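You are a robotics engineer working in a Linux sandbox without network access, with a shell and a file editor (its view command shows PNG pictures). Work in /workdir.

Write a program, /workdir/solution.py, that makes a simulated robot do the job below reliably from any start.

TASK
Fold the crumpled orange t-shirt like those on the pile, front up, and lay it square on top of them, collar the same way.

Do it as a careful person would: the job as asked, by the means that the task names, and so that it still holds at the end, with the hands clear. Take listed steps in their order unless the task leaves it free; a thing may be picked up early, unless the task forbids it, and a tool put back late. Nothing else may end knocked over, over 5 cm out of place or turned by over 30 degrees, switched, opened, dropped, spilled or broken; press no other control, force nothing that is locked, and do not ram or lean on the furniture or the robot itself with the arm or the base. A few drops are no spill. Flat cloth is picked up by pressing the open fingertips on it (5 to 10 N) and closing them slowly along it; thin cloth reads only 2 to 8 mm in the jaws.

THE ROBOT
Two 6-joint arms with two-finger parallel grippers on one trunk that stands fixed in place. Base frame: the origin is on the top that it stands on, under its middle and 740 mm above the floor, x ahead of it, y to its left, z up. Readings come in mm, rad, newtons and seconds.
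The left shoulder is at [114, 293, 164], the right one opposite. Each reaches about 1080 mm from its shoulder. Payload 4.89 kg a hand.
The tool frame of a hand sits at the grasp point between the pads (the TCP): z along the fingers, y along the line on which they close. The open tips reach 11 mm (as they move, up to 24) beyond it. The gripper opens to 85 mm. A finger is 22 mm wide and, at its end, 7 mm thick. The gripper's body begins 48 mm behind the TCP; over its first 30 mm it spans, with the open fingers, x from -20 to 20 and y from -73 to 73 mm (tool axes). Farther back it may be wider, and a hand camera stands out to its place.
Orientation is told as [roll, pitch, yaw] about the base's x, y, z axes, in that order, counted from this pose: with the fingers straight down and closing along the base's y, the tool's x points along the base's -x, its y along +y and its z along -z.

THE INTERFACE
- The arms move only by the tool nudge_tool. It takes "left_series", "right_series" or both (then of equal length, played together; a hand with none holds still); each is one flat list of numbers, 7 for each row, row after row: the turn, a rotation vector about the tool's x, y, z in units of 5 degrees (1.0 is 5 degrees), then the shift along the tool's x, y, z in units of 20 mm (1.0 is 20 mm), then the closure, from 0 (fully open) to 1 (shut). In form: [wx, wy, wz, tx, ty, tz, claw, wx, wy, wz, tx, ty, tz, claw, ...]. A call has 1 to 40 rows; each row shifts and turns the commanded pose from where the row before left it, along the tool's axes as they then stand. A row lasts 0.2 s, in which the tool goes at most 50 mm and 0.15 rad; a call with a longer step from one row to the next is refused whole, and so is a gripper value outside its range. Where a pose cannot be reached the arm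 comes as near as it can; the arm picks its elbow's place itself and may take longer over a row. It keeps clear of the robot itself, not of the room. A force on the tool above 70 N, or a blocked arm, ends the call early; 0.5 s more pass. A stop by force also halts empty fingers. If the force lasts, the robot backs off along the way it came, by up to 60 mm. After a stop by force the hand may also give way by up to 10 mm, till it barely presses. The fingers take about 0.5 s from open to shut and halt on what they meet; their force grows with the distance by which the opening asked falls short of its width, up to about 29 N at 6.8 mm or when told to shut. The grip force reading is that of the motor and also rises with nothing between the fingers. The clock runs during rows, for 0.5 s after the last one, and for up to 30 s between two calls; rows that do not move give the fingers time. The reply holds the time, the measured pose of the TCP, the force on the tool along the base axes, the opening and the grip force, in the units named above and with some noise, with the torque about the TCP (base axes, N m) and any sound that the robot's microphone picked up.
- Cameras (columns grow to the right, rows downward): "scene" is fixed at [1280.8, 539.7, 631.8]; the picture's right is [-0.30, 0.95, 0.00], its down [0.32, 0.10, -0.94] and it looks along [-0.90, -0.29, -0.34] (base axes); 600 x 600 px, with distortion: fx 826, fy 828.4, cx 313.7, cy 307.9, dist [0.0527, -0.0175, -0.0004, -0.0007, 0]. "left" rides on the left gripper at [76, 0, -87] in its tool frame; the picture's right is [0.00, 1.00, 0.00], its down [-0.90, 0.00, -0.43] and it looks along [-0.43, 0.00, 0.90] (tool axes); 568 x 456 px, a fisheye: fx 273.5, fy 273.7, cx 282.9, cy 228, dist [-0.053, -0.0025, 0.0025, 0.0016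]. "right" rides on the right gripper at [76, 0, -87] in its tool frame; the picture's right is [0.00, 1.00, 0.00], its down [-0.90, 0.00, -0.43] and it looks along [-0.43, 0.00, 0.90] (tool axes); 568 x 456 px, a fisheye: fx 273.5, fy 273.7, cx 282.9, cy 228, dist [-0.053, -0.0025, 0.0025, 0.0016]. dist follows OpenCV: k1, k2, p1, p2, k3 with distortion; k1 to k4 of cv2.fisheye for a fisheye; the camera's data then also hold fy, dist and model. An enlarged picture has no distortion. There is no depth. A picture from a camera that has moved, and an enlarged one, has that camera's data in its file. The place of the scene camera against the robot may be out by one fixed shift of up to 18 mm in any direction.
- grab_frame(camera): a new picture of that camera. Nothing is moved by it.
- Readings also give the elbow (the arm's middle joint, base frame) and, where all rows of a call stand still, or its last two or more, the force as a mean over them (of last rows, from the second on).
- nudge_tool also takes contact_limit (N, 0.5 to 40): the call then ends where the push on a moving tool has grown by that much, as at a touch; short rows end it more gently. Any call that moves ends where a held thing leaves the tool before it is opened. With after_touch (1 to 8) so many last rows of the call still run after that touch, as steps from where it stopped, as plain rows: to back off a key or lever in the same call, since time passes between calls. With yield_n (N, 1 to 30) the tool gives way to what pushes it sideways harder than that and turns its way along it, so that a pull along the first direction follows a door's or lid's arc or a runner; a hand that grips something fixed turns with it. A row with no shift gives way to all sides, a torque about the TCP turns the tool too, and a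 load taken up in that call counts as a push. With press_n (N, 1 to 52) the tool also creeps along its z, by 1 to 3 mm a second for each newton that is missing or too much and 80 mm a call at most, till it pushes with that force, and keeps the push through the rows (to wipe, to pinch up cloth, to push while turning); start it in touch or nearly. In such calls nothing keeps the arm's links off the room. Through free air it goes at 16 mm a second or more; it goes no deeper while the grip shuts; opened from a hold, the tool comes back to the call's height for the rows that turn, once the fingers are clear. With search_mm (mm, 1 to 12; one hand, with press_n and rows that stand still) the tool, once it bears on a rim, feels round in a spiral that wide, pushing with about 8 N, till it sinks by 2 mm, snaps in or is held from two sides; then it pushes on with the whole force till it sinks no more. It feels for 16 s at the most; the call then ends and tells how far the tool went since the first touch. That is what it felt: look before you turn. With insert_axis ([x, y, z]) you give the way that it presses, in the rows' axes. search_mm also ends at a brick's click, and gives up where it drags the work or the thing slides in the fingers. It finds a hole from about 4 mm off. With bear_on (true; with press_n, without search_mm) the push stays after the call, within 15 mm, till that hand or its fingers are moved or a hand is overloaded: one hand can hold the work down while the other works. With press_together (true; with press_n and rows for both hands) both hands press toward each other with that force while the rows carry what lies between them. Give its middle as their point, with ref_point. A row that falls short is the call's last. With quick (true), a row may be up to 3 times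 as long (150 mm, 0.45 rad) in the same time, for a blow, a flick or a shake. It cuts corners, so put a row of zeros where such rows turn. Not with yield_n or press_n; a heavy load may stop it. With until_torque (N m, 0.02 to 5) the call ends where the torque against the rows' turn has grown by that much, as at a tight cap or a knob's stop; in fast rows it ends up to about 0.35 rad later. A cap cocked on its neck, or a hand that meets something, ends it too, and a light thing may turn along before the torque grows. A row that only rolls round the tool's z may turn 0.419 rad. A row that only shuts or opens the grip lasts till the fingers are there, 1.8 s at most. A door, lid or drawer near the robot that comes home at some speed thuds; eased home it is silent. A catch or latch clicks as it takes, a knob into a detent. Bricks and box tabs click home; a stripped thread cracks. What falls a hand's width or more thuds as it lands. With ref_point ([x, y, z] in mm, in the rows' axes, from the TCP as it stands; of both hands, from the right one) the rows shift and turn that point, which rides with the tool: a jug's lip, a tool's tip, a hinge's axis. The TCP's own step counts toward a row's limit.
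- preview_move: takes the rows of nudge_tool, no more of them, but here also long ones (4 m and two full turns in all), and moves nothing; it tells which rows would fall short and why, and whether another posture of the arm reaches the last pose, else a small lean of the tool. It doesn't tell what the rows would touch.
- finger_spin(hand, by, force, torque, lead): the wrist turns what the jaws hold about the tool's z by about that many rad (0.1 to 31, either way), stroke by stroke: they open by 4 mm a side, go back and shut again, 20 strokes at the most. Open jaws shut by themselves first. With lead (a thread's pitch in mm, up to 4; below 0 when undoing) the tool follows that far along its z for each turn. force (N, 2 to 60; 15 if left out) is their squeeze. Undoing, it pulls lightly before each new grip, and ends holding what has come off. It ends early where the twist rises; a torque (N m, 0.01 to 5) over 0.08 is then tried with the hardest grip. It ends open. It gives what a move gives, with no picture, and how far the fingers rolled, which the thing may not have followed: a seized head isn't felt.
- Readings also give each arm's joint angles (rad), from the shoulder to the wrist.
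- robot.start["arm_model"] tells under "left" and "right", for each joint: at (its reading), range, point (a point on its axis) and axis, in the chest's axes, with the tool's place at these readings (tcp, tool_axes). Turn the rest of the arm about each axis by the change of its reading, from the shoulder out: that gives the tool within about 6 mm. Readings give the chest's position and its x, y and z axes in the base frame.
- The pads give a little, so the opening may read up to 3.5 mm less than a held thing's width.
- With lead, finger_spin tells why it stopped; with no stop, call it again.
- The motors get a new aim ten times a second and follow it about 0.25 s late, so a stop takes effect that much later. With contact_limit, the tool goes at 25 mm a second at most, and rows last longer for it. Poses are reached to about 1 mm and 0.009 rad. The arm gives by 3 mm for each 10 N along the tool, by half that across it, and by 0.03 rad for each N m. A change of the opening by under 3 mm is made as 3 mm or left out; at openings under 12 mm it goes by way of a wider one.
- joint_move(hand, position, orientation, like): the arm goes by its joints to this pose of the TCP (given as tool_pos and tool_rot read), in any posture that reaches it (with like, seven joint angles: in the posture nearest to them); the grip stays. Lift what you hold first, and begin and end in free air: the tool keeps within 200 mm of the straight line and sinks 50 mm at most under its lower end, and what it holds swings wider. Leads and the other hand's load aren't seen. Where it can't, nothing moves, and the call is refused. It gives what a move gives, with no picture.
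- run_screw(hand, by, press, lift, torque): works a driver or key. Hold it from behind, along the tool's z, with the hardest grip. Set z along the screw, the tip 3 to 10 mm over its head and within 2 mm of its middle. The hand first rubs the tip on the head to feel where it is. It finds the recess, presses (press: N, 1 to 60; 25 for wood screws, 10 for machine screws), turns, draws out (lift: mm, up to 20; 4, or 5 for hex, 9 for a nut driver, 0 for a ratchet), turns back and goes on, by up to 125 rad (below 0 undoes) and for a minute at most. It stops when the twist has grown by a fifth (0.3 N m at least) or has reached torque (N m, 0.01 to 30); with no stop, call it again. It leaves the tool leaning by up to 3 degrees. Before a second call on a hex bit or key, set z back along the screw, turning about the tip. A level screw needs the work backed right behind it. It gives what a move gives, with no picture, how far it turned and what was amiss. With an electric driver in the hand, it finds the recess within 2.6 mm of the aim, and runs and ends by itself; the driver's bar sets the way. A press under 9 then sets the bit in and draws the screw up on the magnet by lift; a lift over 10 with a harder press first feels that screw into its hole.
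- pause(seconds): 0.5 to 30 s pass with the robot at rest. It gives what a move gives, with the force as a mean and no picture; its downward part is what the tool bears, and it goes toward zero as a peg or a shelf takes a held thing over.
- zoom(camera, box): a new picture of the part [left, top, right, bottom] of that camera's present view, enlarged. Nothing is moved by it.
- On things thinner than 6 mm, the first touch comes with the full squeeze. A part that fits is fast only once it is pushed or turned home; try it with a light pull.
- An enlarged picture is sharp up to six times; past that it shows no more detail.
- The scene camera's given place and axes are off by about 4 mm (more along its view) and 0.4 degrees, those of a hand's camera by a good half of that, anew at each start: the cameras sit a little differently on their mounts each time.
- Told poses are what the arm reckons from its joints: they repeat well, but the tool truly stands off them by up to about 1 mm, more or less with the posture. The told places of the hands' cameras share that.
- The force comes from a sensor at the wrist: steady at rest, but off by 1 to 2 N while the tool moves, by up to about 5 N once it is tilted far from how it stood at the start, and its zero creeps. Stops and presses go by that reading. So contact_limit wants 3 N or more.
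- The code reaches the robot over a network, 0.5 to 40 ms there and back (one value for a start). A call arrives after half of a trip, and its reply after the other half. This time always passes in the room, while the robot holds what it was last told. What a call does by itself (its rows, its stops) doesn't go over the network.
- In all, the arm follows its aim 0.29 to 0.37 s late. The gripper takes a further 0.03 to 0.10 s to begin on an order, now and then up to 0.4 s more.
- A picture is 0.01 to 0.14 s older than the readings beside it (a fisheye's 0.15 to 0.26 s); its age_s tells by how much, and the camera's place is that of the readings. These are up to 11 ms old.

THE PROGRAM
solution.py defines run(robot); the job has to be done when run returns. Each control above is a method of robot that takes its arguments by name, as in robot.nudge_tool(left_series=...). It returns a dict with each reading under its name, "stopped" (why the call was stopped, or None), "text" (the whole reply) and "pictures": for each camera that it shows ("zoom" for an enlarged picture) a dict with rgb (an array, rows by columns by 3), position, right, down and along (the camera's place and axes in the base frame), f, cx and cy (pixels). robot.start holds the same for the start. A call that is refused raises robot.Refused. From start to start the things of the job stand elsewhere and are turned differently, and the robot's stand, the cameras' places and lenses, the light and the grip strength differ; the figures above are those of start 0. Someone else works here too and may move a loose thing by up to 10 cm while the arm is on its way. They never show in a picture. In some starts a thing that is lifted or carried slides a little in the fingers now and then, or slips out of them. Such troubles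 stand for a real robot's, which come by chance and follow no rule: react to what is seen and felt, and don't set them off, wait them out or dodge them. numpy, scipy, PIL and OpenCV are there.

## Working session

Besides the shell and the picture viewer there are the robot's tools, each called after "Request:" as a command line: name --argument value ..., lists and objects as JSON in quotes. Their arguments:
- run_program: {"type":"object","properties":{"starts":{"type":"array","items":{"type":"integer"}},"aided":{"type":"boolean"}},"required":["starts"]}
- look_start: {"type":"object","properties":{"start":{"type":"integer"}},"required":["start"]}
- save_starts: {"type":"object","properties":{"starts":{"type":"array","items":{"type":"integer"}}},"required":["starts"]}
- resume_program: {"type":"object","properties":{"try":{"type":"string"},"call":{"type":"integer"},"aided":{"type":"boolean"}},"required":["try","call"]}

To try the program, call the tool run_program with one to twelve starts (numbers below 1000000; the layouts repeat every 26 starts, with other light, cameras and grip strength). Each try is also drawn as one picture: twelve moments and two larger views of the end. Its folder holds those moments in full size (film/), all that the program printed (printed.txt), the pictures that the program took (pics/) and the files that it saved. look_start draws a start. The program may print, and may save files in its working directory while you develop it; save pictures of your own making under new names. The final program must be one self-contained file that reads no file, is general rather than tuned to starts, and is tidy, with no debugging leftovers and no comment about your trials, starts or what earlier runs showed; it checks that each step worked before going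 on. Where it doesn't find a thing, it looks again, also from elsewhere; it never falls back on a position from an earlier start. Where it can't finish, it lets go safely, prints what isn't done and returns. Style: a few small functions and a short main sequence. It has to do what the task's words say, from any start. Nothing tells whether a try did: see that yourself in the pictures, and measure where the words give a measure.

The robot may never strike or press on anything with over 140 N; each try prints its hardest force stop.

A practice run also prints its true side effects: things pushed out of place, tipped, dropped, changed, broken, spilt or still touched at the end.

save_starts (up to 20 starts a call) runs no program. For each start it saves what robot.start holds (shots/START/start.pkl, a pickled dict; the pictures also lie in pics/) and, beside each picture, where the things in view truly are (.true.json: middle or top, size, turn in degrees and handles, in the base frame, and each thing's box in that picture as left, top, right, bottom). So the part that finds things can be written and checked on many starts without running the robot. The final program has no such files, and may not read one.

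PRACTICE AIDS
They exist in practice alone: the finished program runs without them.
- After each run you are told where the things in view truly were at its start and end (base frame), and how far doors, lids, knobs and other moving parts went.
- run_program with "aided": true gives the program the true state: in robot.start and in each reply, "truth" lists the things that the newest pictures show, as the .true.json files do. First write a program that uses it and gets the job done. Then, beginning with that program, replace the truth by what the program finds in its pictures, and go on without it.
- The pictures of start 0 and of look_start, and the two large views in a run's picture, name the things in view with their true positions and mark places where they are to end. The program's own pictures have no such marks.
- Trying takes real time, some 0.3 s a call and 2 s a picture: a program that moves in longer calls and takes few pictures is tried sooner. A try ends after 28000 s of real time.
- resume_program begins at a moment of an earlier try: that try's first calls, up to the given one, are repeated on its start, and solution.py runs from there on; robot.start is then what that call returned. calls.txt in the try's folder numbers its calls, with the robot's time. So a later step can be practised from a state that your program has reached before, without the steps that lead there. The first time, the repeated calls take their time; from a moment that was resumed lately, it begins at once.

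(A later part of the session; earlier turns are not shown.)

View /workdir/view/a.png

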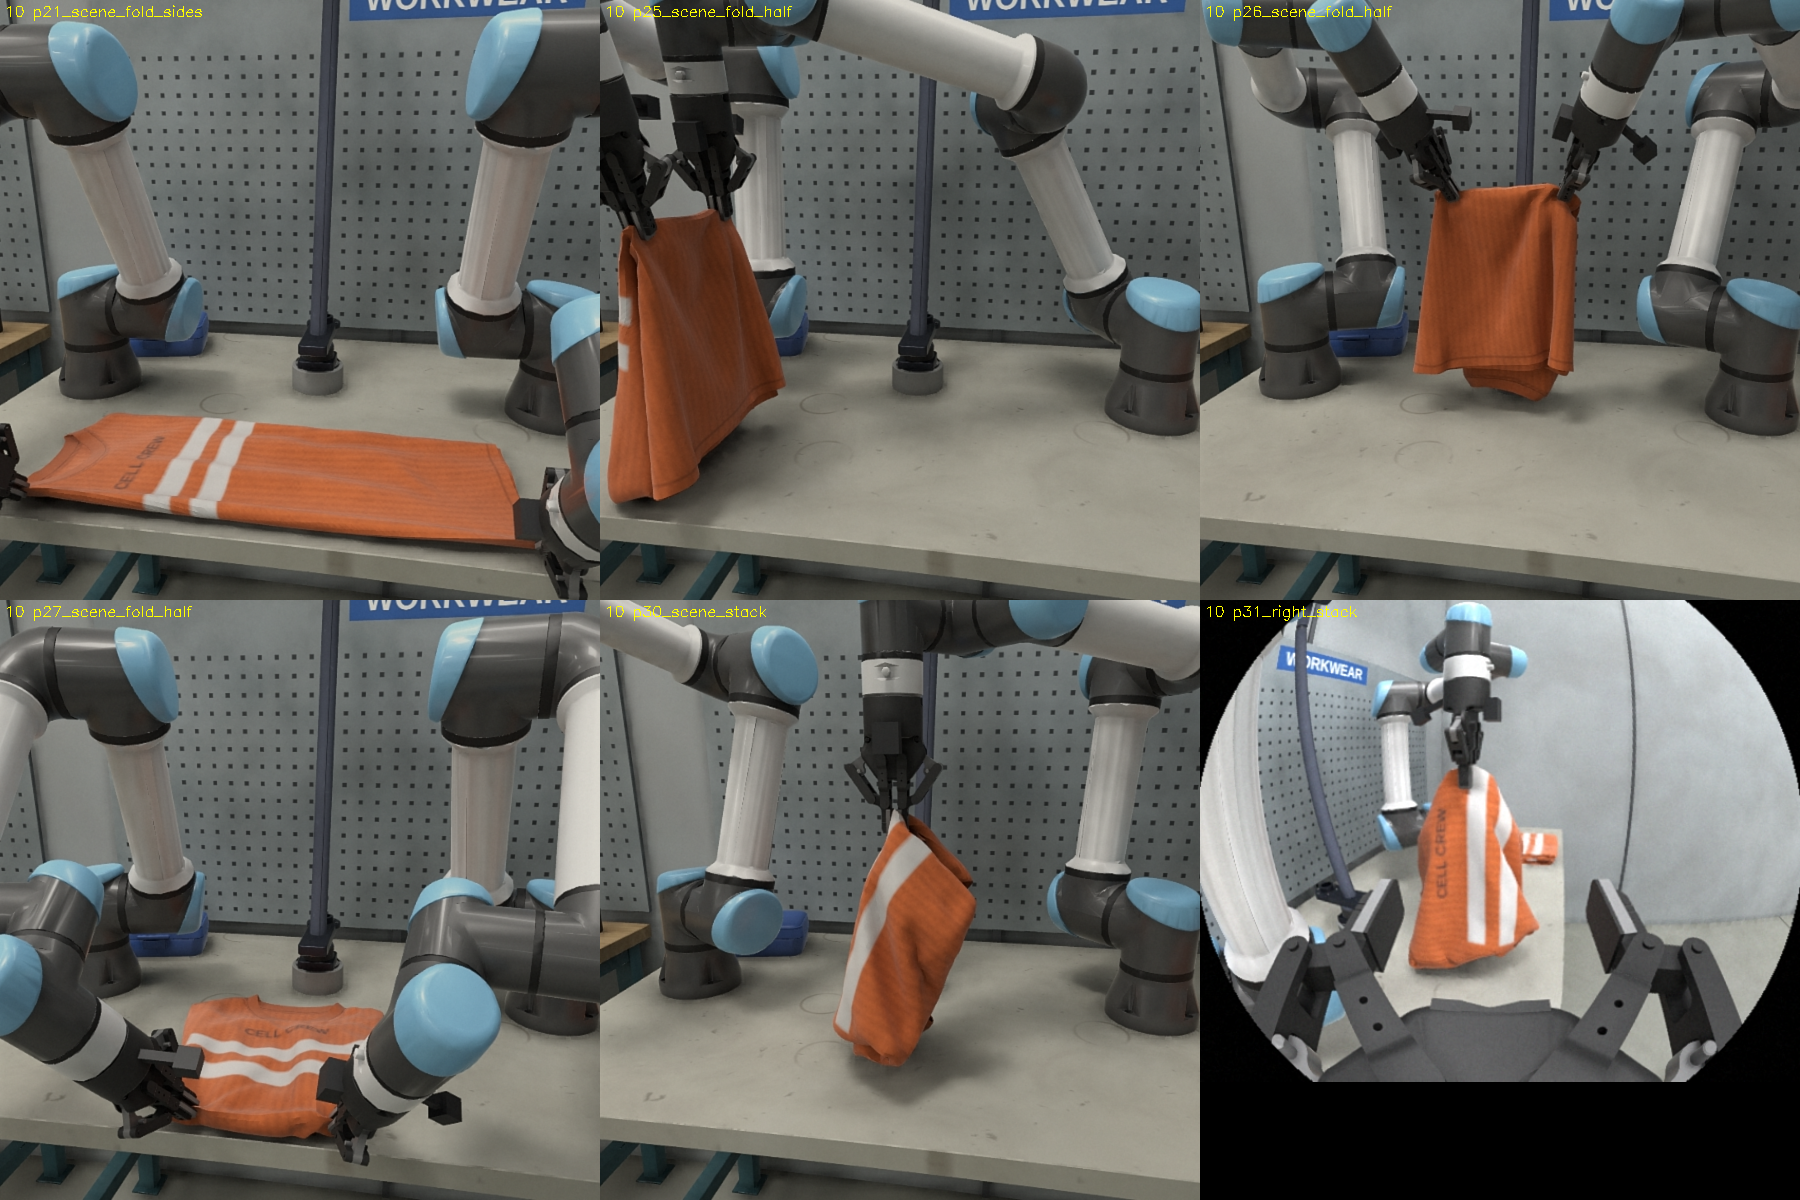

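View /workdir/view/b.png

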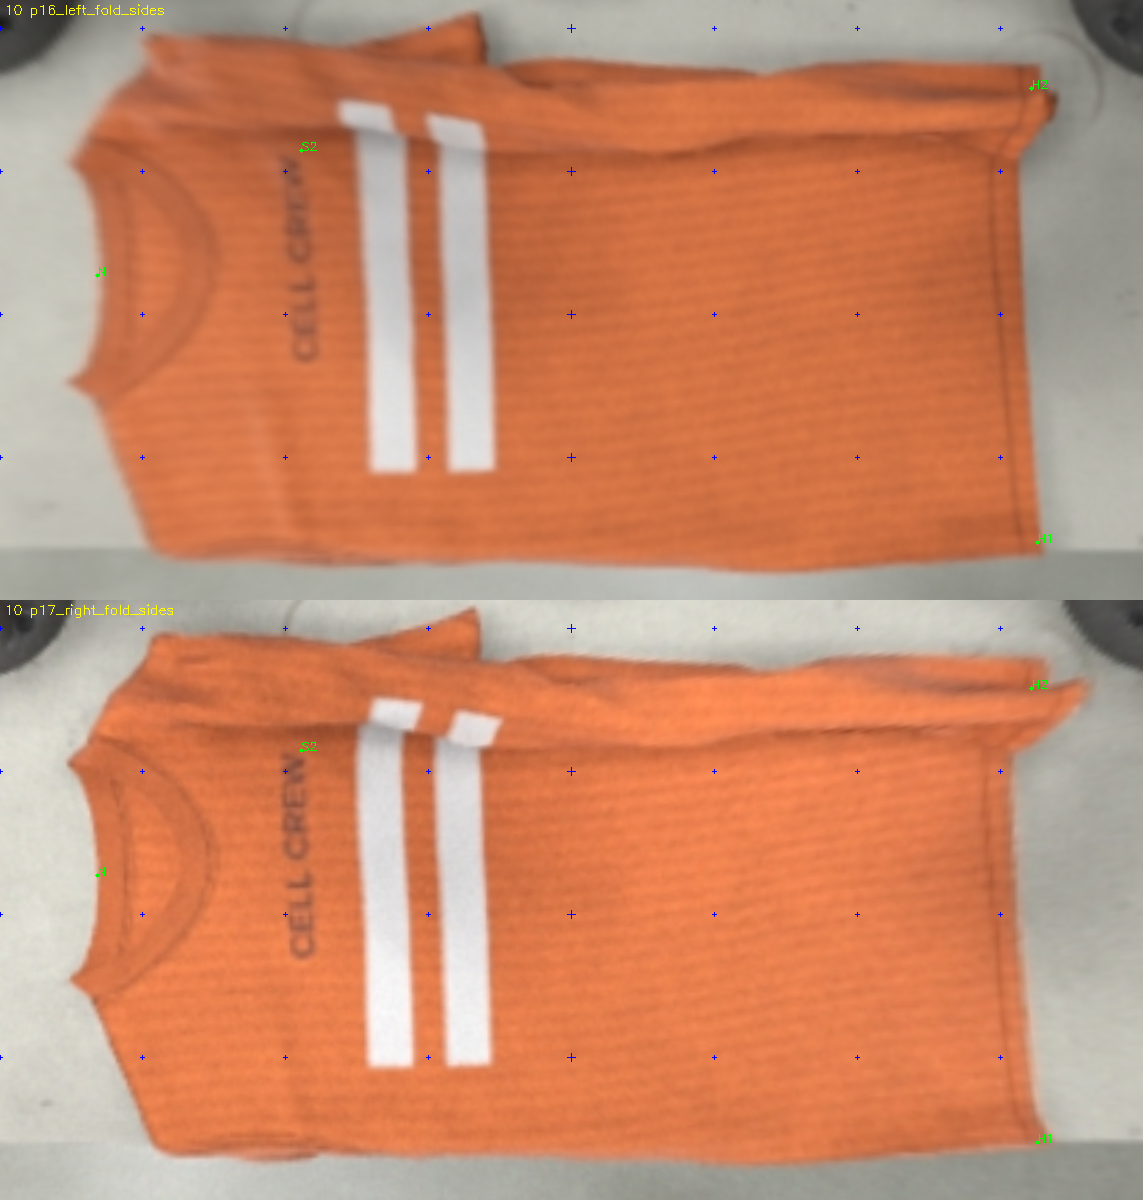

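```bash
cd /workdir && ls && wc -l src/*.py dev/*.py && cat src/a_core.py
```

```text
dev
pics
runs
shots
solution.py
src
start0
view
   173 src/a_core.py
   134 src/b_see.py
   131 src/c_move.py
   350 src/d_steps.py
   172 dev/core.py
    11 dev/exp.py
    71 dev/fake.py
    71 dev/hooks.py
   120 dev/lib.py
   201 dev/lib0.py
   788 dev/main.py
    12 dev/mont.py
    15 dev/sheet.py
    18 dev/tops.py
  2267 total
from collections import namedtuple
from itertools import product

import cv2
import numpy as np
from scipy import ndimage as ndi
from scipy.spatial.transform import Rotation as Rot

HANDS = ("left", "right")
SIDE = {"left": 1, "right": -1}
OTHER = {"left": "right", "right": "left"}
EX, EY, EZ = np.eye(3)
FINGERS_DOWN = np.diag([-1.0, 1, -1])

# The right arm; the left one is its mirror image.
SHOULDER = np.array([60.0, -420, 164])
UPPER_ARM, FOREARM, WRIST_OFFSET, WRIST, TOOL = 425, 392, 134, 100, 242
JOINT_RANGE = np.array([[-2.96, 2.96], [-1.65, 1.95], [0.15, 2.86], [-1.15, 4.76], [0.25, 2.89], [-3.05, 3.05]])
REAR_BOUND = -255
OPEN, SHUT = 85, 0
CAMERA_MOUNT = np.array([76.0, 0, -87])


class Setback(Exception):
    """A step did not work out."""


def require(condition, trouble):
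    if not condition:
        raise Setback(trouble)


# ---------------------------------------------------------------- geometry

def vec(*values):
    return np.array(values, float)


def norm(v):
    return np.linalg.norm(v, axis=-1)


def unit(v):
    v = np.asarray(v, float)
    return v / (norm(v)[..., None] + 1e-12)


def at(point, z):
    return vec(point[0], point[1], z)


def turn(axis, degrees):
    return Rot.from_rotvec(unit(axis) * np.radians(degrees)).as_matrix()


def heading(degrees):
    return vec(np.cos(np.radians(degrees)), np.sin(np.radians(degrees)))


def bearing_of(direction):
    return np.degrees(np.arctan2(direction[1], direction[0]))


def left_of(direction):
    return vec(-direction[1], direction[0])


def tilted(axes, toward, degrees):
    """The tool's axes with the fingers swung toward a level direction."""
    return turn(np.cross(-EZ, at(toward, 0)), degrees) @ axes


def tool_axes(fingers, camera_side):
    z = unit(fingers)
    x = unit(camera_side - z * np.dot(camera_side, z))
    return np.column_stack([x, np.cross(z, x), z])


# ---------------------------------------------------------------- arm model

def mirror(hand):
    return vec(1, -SIDE[hand], 1)


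def joints_for(hand, p, R):
    """Joint angles for tool poses (elbow up); NaN where out of reach."""
    m = mirror(hand)
    p, R = np.reshape(p, (-1, 3)) * m, np.reshape(R, (-1, 3, 3)) * np.outer(m, m)
    z = R[:, :, 2]
    w = p - TOOL * z - SHOULDER
    with np.errstate(invalid="ignore"):
        q1 = np.arctan2(w[:, 1], w[:, 0]) - np.arcsin(WRIST_OFFSET / norm(w[:, :2]))
        out = np.column_stack([np.cos(q1), np.sin(q1), 0 * q1])
        across = np.cross(EZ, out)
        a = unit(np.cross(z, across))
        x, y = ((w - WRIST * a) * out).sum(1), w[:, 2] - WRIST * a[:, 2]
        q3 = np.arccos((x * x + y * y - UPPER_ARM ** 2 - FOREARM ** 2) / (2 * UPPER_ARM * FOREARM))
    q2 = np.arctan2(x, y) - np.arctan2(FOREARM * np.sin(q3), UPPER_ARM + FOREARM * np.cos(q3))
    q4 = (q2 + q3 + np.arctan2(a[:, 2], (a * out).sum(1)) + 1.335) % (2 * np.pi) - 1.335
    q5 = np.arccos(np.clip((z * across).sum(1), -1, 1))
    q6 = np.arctan2((a * R[:, :, 1]).sum(1), -(a * R[:, :, 0]).sum(1))
    return np.column_stack([q1, q2, q3, q4, q5, q6])


def skeleton(hand, q):
    """The arm's corner points from the shoulder to the TCP, and the tool's axes."""
    q1, q2, q3, q4, q5, q6 = np.reshape(q, (-1, 6)).T[:, :, None]
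    out = np.cos(q1) * EX + np.sin(q1) * EY
    across = np.cross(EZ, out)

    def ray(angle):
        return np.sin(angle) * out + np.cos(angle) * EZ

    a = ray(q2 + q3 - q4 + np.pi / 2)
    z = np.cos(q5) * across + np.sin(q5) * np.cross(across, a)
    x = np.sin(q6) * np.cross(z, -a) - np.cos(q6) * a
    links = [SHOULDER + 0 * a, 138 * across, UPPER_ARM * ray(q2), -131 * across, FOREARM * ray(q2 + q3),
             127 * across, WRIST * a, TOOL * z]
    m = mirror(hand)
    return np.cumsum(np.stack(links, 1), 1) * m, np.stack([x, np.cross(z, x), z], -1) * np.outer(m, m)


def rod(a, b, radius, count):
    centres = np.linspace(a, b, count, axis=-2)
    return np.concatenate([centres, np.full(centres.shape[:-1] + (1,), radius)], -1)


MAST = np.vstack([rod(vec(0, 0, 110), vec(-190, 0, 860), 18, 22), rod(vec(-80, 0, 100), vec(65, 0, 100), 30, 5),
                  [[-195, 0, 900, 60], [0, 0, 30, 50]]])


def arm_balls(hand, q):
    """Balls (x, y, z, radius) that cover the upper arm, the forearm, the wrist and the gripper."""
    P, R = skeleton(hand, q)

    def link(i, radius, count):
        return rod(P[:, i], P[:, i + 1], radius, count)

    def on_tool(a, b, radius, count):
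        return rod(P[:, 7] + R @ vec(*a), P[:, 7] + R @ vec(*b), radius, count)

    gripper = [on_tool((0, 0, -200), (0, 0, -100), 42, 4), on_tool((0, -48, -62), (0, 48, -62), 24, 4),
               on_tool((86, 0, -105), (86, 0, -105), 32, 1), on_tool((0, 0, -25), (0, 0, 5), 18, 2)]
    return (np.hstack([link(0, 66, 4), link(1, 48, 9), link(2, 66, 3)]), link(3, 42, 9),
            np.hstack([link(4, 48, 4), link(5, 48, 3)]), np.hstack(gripper))


def gap(a, b):
    a, b = a[..., :, None, :], b[..., None, :, :]
    return (norm(a[..., :3] - b[..., :3]) - a[..., 3] - b[..., 3]).min((-1, -2))


def margins(hand, q, front_bound):
    q = np.reshape(q, (-1, 6))
    upper, fore, wrist, gripper = parts = arm_balls(hand, q)
    whole, end = np.hstack(parts), np.hstack([wrist, gripper])
    foot = rod(at(SHOULDER, 10) * mirror(hand), SHOULDER * mirror(hand), 72, 4)
    return dict(joint=300 * np.minimum(q - JOINT_RANGE[:, 0], JOINT_RANGE[:, 1] - q).min(1),
                back=(whole[..., 0] - whole[..., 3]).min(1) - REAR_BOUND,
                front=front_bound - (whole[..., 0] + whole[..., 3]).max(1),
                table=(whole[:, :-2, 2] - whole[:, :-2, 3]).min(1),
                mast=gap(whole, MAST), foot=gap(end, foot), upper=gap(end, upper), fore=gap(gripper, fore))


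def clearance(hand, q, front_bound):
    """How far (mm) each posture keeps from the joints' ends, the bench, the workspace's bounds and the robot."""
    return np.nan_to_num(np.min(list(margins(hand, q, front_bound).values()), 0), nan=-999)


def clearance_between(q_left, q_right):
    return gap(np.hstack(arm_balls("left", q_left)), np.hstack(arm_balls("right", q_right)))
```

```bash
cd /workdir && cat src/b_see.py src/c_move.py
```

```text
# ---------------------------------------------------------------- pictures

CELL = 2.0
BENCH = np.stack(np.meshgrid(np.arange(-200, 760, CELL), np.arange(-1100, 1100, CELL), indexing="ij"), -1)
FINGERS_ROW = 38


def disc(radius):
    return cv2.getStructuringElement(cv2.MORPH_ELLIPSE, (2 * int(radius) + 1,) * 2)


def morph(mask, operation, radius):
    return cv2.morphologyEx(mask.astype(np.uint8), operation, disc(radius)) > 0


def blobs(mask, least):
    """The connected parts of a mask, the largest first."""
    labels, _ = ndi.label(mask)
    sizes = np.bincount(labels[mask], minlength=1)
    return [labels == i for i in np.argsort(-sizes) if sizes[i] >= least]


def lifted(points, z):
    return np.concatenate([points, np.full(points.shape[:-1] + (1,), float(z))], -1)


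def orange_in(rgb):
    red, green, blue = np.log(cv2.GaussianBlur(rgb.astype(np.float32), (0, 0), 0.8) + 4).transpose(2, 0, 1)
    redness, yellowness = red - green, green - blue
    grey = (red > np.log(60)) & (abs(redness) < 0.2)
    cast = np.median(redness[grey]) if grey.any() else 0
    return (redness - cast > 0.35) & (yellowness > 0.12) & (red > np.log(28))


class View:
    """A hand camera's picture together with the camera's place."""

    def __init__(self, data):
        self.rgb = data["rgb"]
        self.position = np.array(data["position"], float)
        self.axes = np.array([data["right"], data["down"], data["along"]], float)
        self.focal, self.centre = vec(data["f"], data["fy"]), vec(data["cx"], data["cy"])
        self.distortion = [*data["dist"][::-1], 1]
        self.orange = orange_in(self.rgb)

    def project(self, points):
        local = (points - self.position) @ self.axes.T
        angle = np.minimum(np.arctan2(norm(local[..., :2]), local[..., 2]), 1.6)
        radius = angle * np.polyval(self.distortion, angle ** 2)
        return unit(local[..., :2]) * radius[..., None] * self.focal + self.centre

    def sample(self, image, points):
        pixels = self.project(points).astype(np.float32)
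        return cv2.remap(image.astype(np.float32), pixels[..., 0], pixels[..., 1], cv2.INTER_LINEAR)

    def unhidden(self):
        """The pixels inside the lens's circle and ahead of the fingers."""
        offset = np.dstack(np.indices(self.orange.shape)[::-1]) - self.centre
        return (norm(offset) < self.focal[0]) & (offset[..., 1] < FINGERS_ROW)


class Patch:
    """Cloth as seen from above, on the grid of the bench."""

    def __init__(self, mask, orange):
        self.mask = mask
        self.points = BENCH[mask]
        self.centre = self.points.mean(0)
        self.area = len(self.points) * CELL ** 2
        self.stripes = BENCH[morph(mask & ~orange, cv2.MORPH_OPEN, 4)]
        contours, _ = cv2.findContours(mask.astype(np.uint8), cv2.RETR_EXTERNAL, cv2.CHAIN_APPROX_NONE)
        columns, rows = max(contours, key=len)[:, 0].T
        self.outline = BENCH[rows, columns]

    def end(self, through, direction, band=8):
        """Where the cloth ends along a line."""
        offsets = self.points - through
        near = abs(offsets @ left_of(direction)) < band
        require(near.any(), "the cloth is not where it should lie")
        return through + direction * (offsets[near] @ direction).max()


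def patches(views, z):
    """The pieces of cloth that all views agree on at a height, the largest first."""
    points = lifted(BENCH, z)
    orange = np.array([view.sample(view.orange, points) > 0.5 for view in views])
    seen = np.array([view.sample(view.unhidden(), points) > 0.5 for view in views])
    orange = orange.any(0) & (orange | ~seen).all(0)
    cloth = ndi.binary_fill_holes(morph(morph(orange, cv2.MORPH_OPEN, 1), cv2.MORPH_CLOSE, 12))
    return [Patch(mask, orange) for mask in blobs(cloth, 8000 / CELL ** 2)]


def bench_edge(views):
    """The x at which the bench's top ends: the long straight line that all views put in one place."""
    points = lifted(BENCH[BENCH[:, 0, 0] > 250, ::2], 0)
    scores = []
    for view in views:
        shade = view.sample(np.log(view.rgb.mean(2) + 4), points)
        usable = view.sample(morph(view.unhidden() & ~view.orange, cv2.MORPH_ERODE, 4), points) > 0.5
        step = abs(ndi.gaussian_filter(shade, (1.5, 5), order=(1, 0))) * usable
        near = abs(points[0, :, 1] - view.position[1]) < 450
        scores.append(np.percentile(step[:, near], 60, axis=1))
    score = ndi.gaussian_filter1d(np.min(ndi.maximum_filter1d(scores, 5), 0), 2)
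    return points[score.argmax(), 0, 0] if score.max() > 0.004 else None


Rectangle = namedtuple("Rectangle", "centre collar length width")


def folded_shape(patch):
    """A folded shirt's rectangle; the collar lies at the end away from the stripes."""
    centre, size, angle = cv2.minAreaRect(patch.outline.astype(np.float32))
    along = heading(angle if size[0] > size[1] else angle + 90)
    require(len(patch.stripes) > 500, "no stripes show on the folded shirt")
    collar = along * np.sign((centre - patch.stripes.mean(0)) @ along)
    return Rectangle(vec(*centre), collar, max(size), min(size))


def lowest_tip(views, holder):
    """The lowest point of the cloth that hangs from a hand, carved out of its outlines."""
    across = np.arange(-220, 220, 4.0)
    level = np.stack(np.meshgrid(across, across), -1) + holder[:2]
    shapes = [morph(np.any(blobs(view.orange, 600)[:1] or [view.orange], 0), cv2.MORPH_CLOSE, 5) for view in views]
    shapes = [morph(shape, cv2.MORPH_DILATE, 1) for shape in shapes]
    layers = []
    for z in np.arange(max(holder[2] - 820, 120), holder[2] - 200, 4):
        points = lifted(level, z)
        inside = np.all([view.sample(shape, points) > 0.5 for view, shape in zip(views, shapes)], 0)
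        layers += [points[mask] for mask in blobs(inside, 3)[:1]]
        if layers:
            return layers[0].mean(0)
    return None


# ---------------------------------------------------------------- motion

Goal = namedtuple("Goal", "position axes opening", defaults=(None, None, None))
Leg = namedtuple("Leg", "goals step by_joints eased rows", defaults=(48, False, False, 1))


def flight(goals, step=90, eased=False):
    """A fast leg through free air, along the joints."""
    return Leg(goals, step, by_joints=True, eased=eased)


def rest(seconds):
    return Leg({}, rows=round(seconds / 0.2))


def poses_between(hand, a, b, fractions, by_joints):
    t = fractions[:, None]
    if by_joints:
        qa, qb = joints_for(hand, a.position, a.axes), joints_for(hand, b.position, b.axes)
        require(not np.isnan(qb).any(), "a place is out of reach")
        points, axes = skeleton(hand, qa + (qb - qa) * t)
        return points[:, -1], axes
    whole_turn = Rot.from_matrix(a.axes.T @ b.axes).as_rotvec()
    return a.position + (b.position - a.position) * t, a.axes @ Rot.from_rotvec(whole_turn * t).as_matrix()


def timing(leg, starts, ends):
    """How much of a leg is done after each of its rows."""
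    rows = leg.rows
    for hand in starts:
        points, axes = poses_between(hand, starts[hand], ends[hand], np.linspace(0, 1, 11), leg.by_joints)
        turns = Rot.from_matrix(axes[:-1].transpose(0, 2, 1) @ axes[1:]).magnitude()
        rows = max(rows, 10 * norm(np.diff(points, axis=0)).max() / leg.step, 10 * turns.max() / 0.33)
    count = np.arange(1, np.ceil(rows - 1e-6) + 1 + 2 * leg.eased)
    speed = np.minimum(np.minimum(count, count[::-1]), 3 if leg.eased else 1)
    return np.cumsum(speed) / speed.sum()


def series_for(start, path):
    rows = []
    for a, b in zip([start] + path, path):
        rotation = Rot.from_matrix(a.axes.T @ b.axes).as_rotvec(degrees=True)
        rows.append([*rotation / 5, *a.axes.T @ (b.position - a.position) / 20, np.clip(1 - b.opening / OPEN, 0, 1)])
    return np.array(rows)


class Arms:
    """The two arms; every path is checked against the arm model before it is run."""

    def __init__(self, robot):
        self.robot, self.state = robot, robot.start
        self.opening = dict.fromkeys(HANDS, OPEN)
        self.front_bound = 660

    def position(self, hand):
        return vec(*self.state[hand + "_tool_pos"])

    def axes(self, hand):
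        return Rot.from_euler("xyz", self.state[hand + "_tool_rot"]).as_matrix() @ FINGERS_DOWN

    def pose(self, hand):
        return Goal(self.position(hand), self.axes(hand), self.opening[hand])

    def joints(self, hand):
        return joints_for(hand, self.position(hand), self.axes(hand))

    def force(self, hand):
        return vec(*self.state[hand + "_contact_force"])

    def holds(self, hand):
        return self.opening[hand] == SHUT and self.state[hand + "_width"] > 0.9

    def span(self):
        return norm(self.position("left") - self.position("right"))

    def look(self, hand):
        return View(self.robot.grab_frame(camera=hand)["pictures"][hand])

    def room(self, hand, points, axes):
        points = np.reshape(points, (-1, 3))
        return clearance(hand, joints_for(hand, points, [axes] * len(points)), self.front_bound).min()

    def roomiest(self, hand, points, options, enough=25):
        """The first of the tool's orientations that leaves enough room at all points, or else the best."""
        return max(options, key=lambda axes: min(self.room(hand, points, axes), enough))

    def paths(self, legs):
        hands = [hand for hand in HANDS if any(hand in leg.goals for leg in legs)]
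        starts, paths = {hand: self.pose(hand) for hand in hands}, {hand: [] for hand in hands}
        for leg in legs:
            ends = {hand: Goal(*[old if new is None else new for old, new in zip(start, leg.goals.get(hand, start))])
                    for hand, start in starts.items()}
            fractions = timing(leg, starts, ends)
            for hand, (a, b) in zip(hands, zip(starts.values(), ends.values())):
                openings = np.round(a.opening + (b.opening - a.opening) * fractions, 2)
                paths[hand] += map(Goal, *poses_between(hand, a, b, fractions, leg.by_joints), openings)
            starts = ends
        return paths

    def is_clear(self, paths):
        joints = {hand: self.joints(hand) for hand in HANDS}
        apart = clearance_between(*joints.values())[0]
        for hand, path in paths.items():
            now = clearance(hand, joints[hand], self.front_bound)[0]
            joints[hand] = joints_for(hand, [pose.position for pose in path], [pose.axes for pose in path])
            if clearance(hand, joints[hand], self.front_bound).min() < min(0, now - 3):
                return False
        return clearance_between(*joints.values()).min() > min(0, apart - 3)

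    def can(self, *legs):
        try:
            return self.is_clear(self.paths(legs))
        except Setback:
            return False

    def move(self, *legs, **options):
        paths = self.paths(legs)
        require(self.is_clear(paths), "an arm has no room for a move")
        for first in range(0, max(map(len, paths.values())), 40):
            self.play({hand: path[first:first + 40] for hand, path in paths.items()}, options)

    def play(self, paths, options):
        series = {hand + "_series": series_for(self.pose(hand), path) for hand, path in paths.items()}
        if any(norm(rows[:, :3]).max() > 1.7 or norm(rows[:, 3:6]).max() > 2.47 for rows in series.values()):
            options = dict(options, quick=True)
        self.state = self.robot.nudge_tool(**{name: rows.ravel().tolist() for name, rows in series.items()}, **options)
        self.opening.update({hand: path[-1].opening for hand, path in paths.items()})
        if "contact_limit" not in options:
            require(not self.state["stopped"], f"a move was stopped: {self.state['stopped']}")
```

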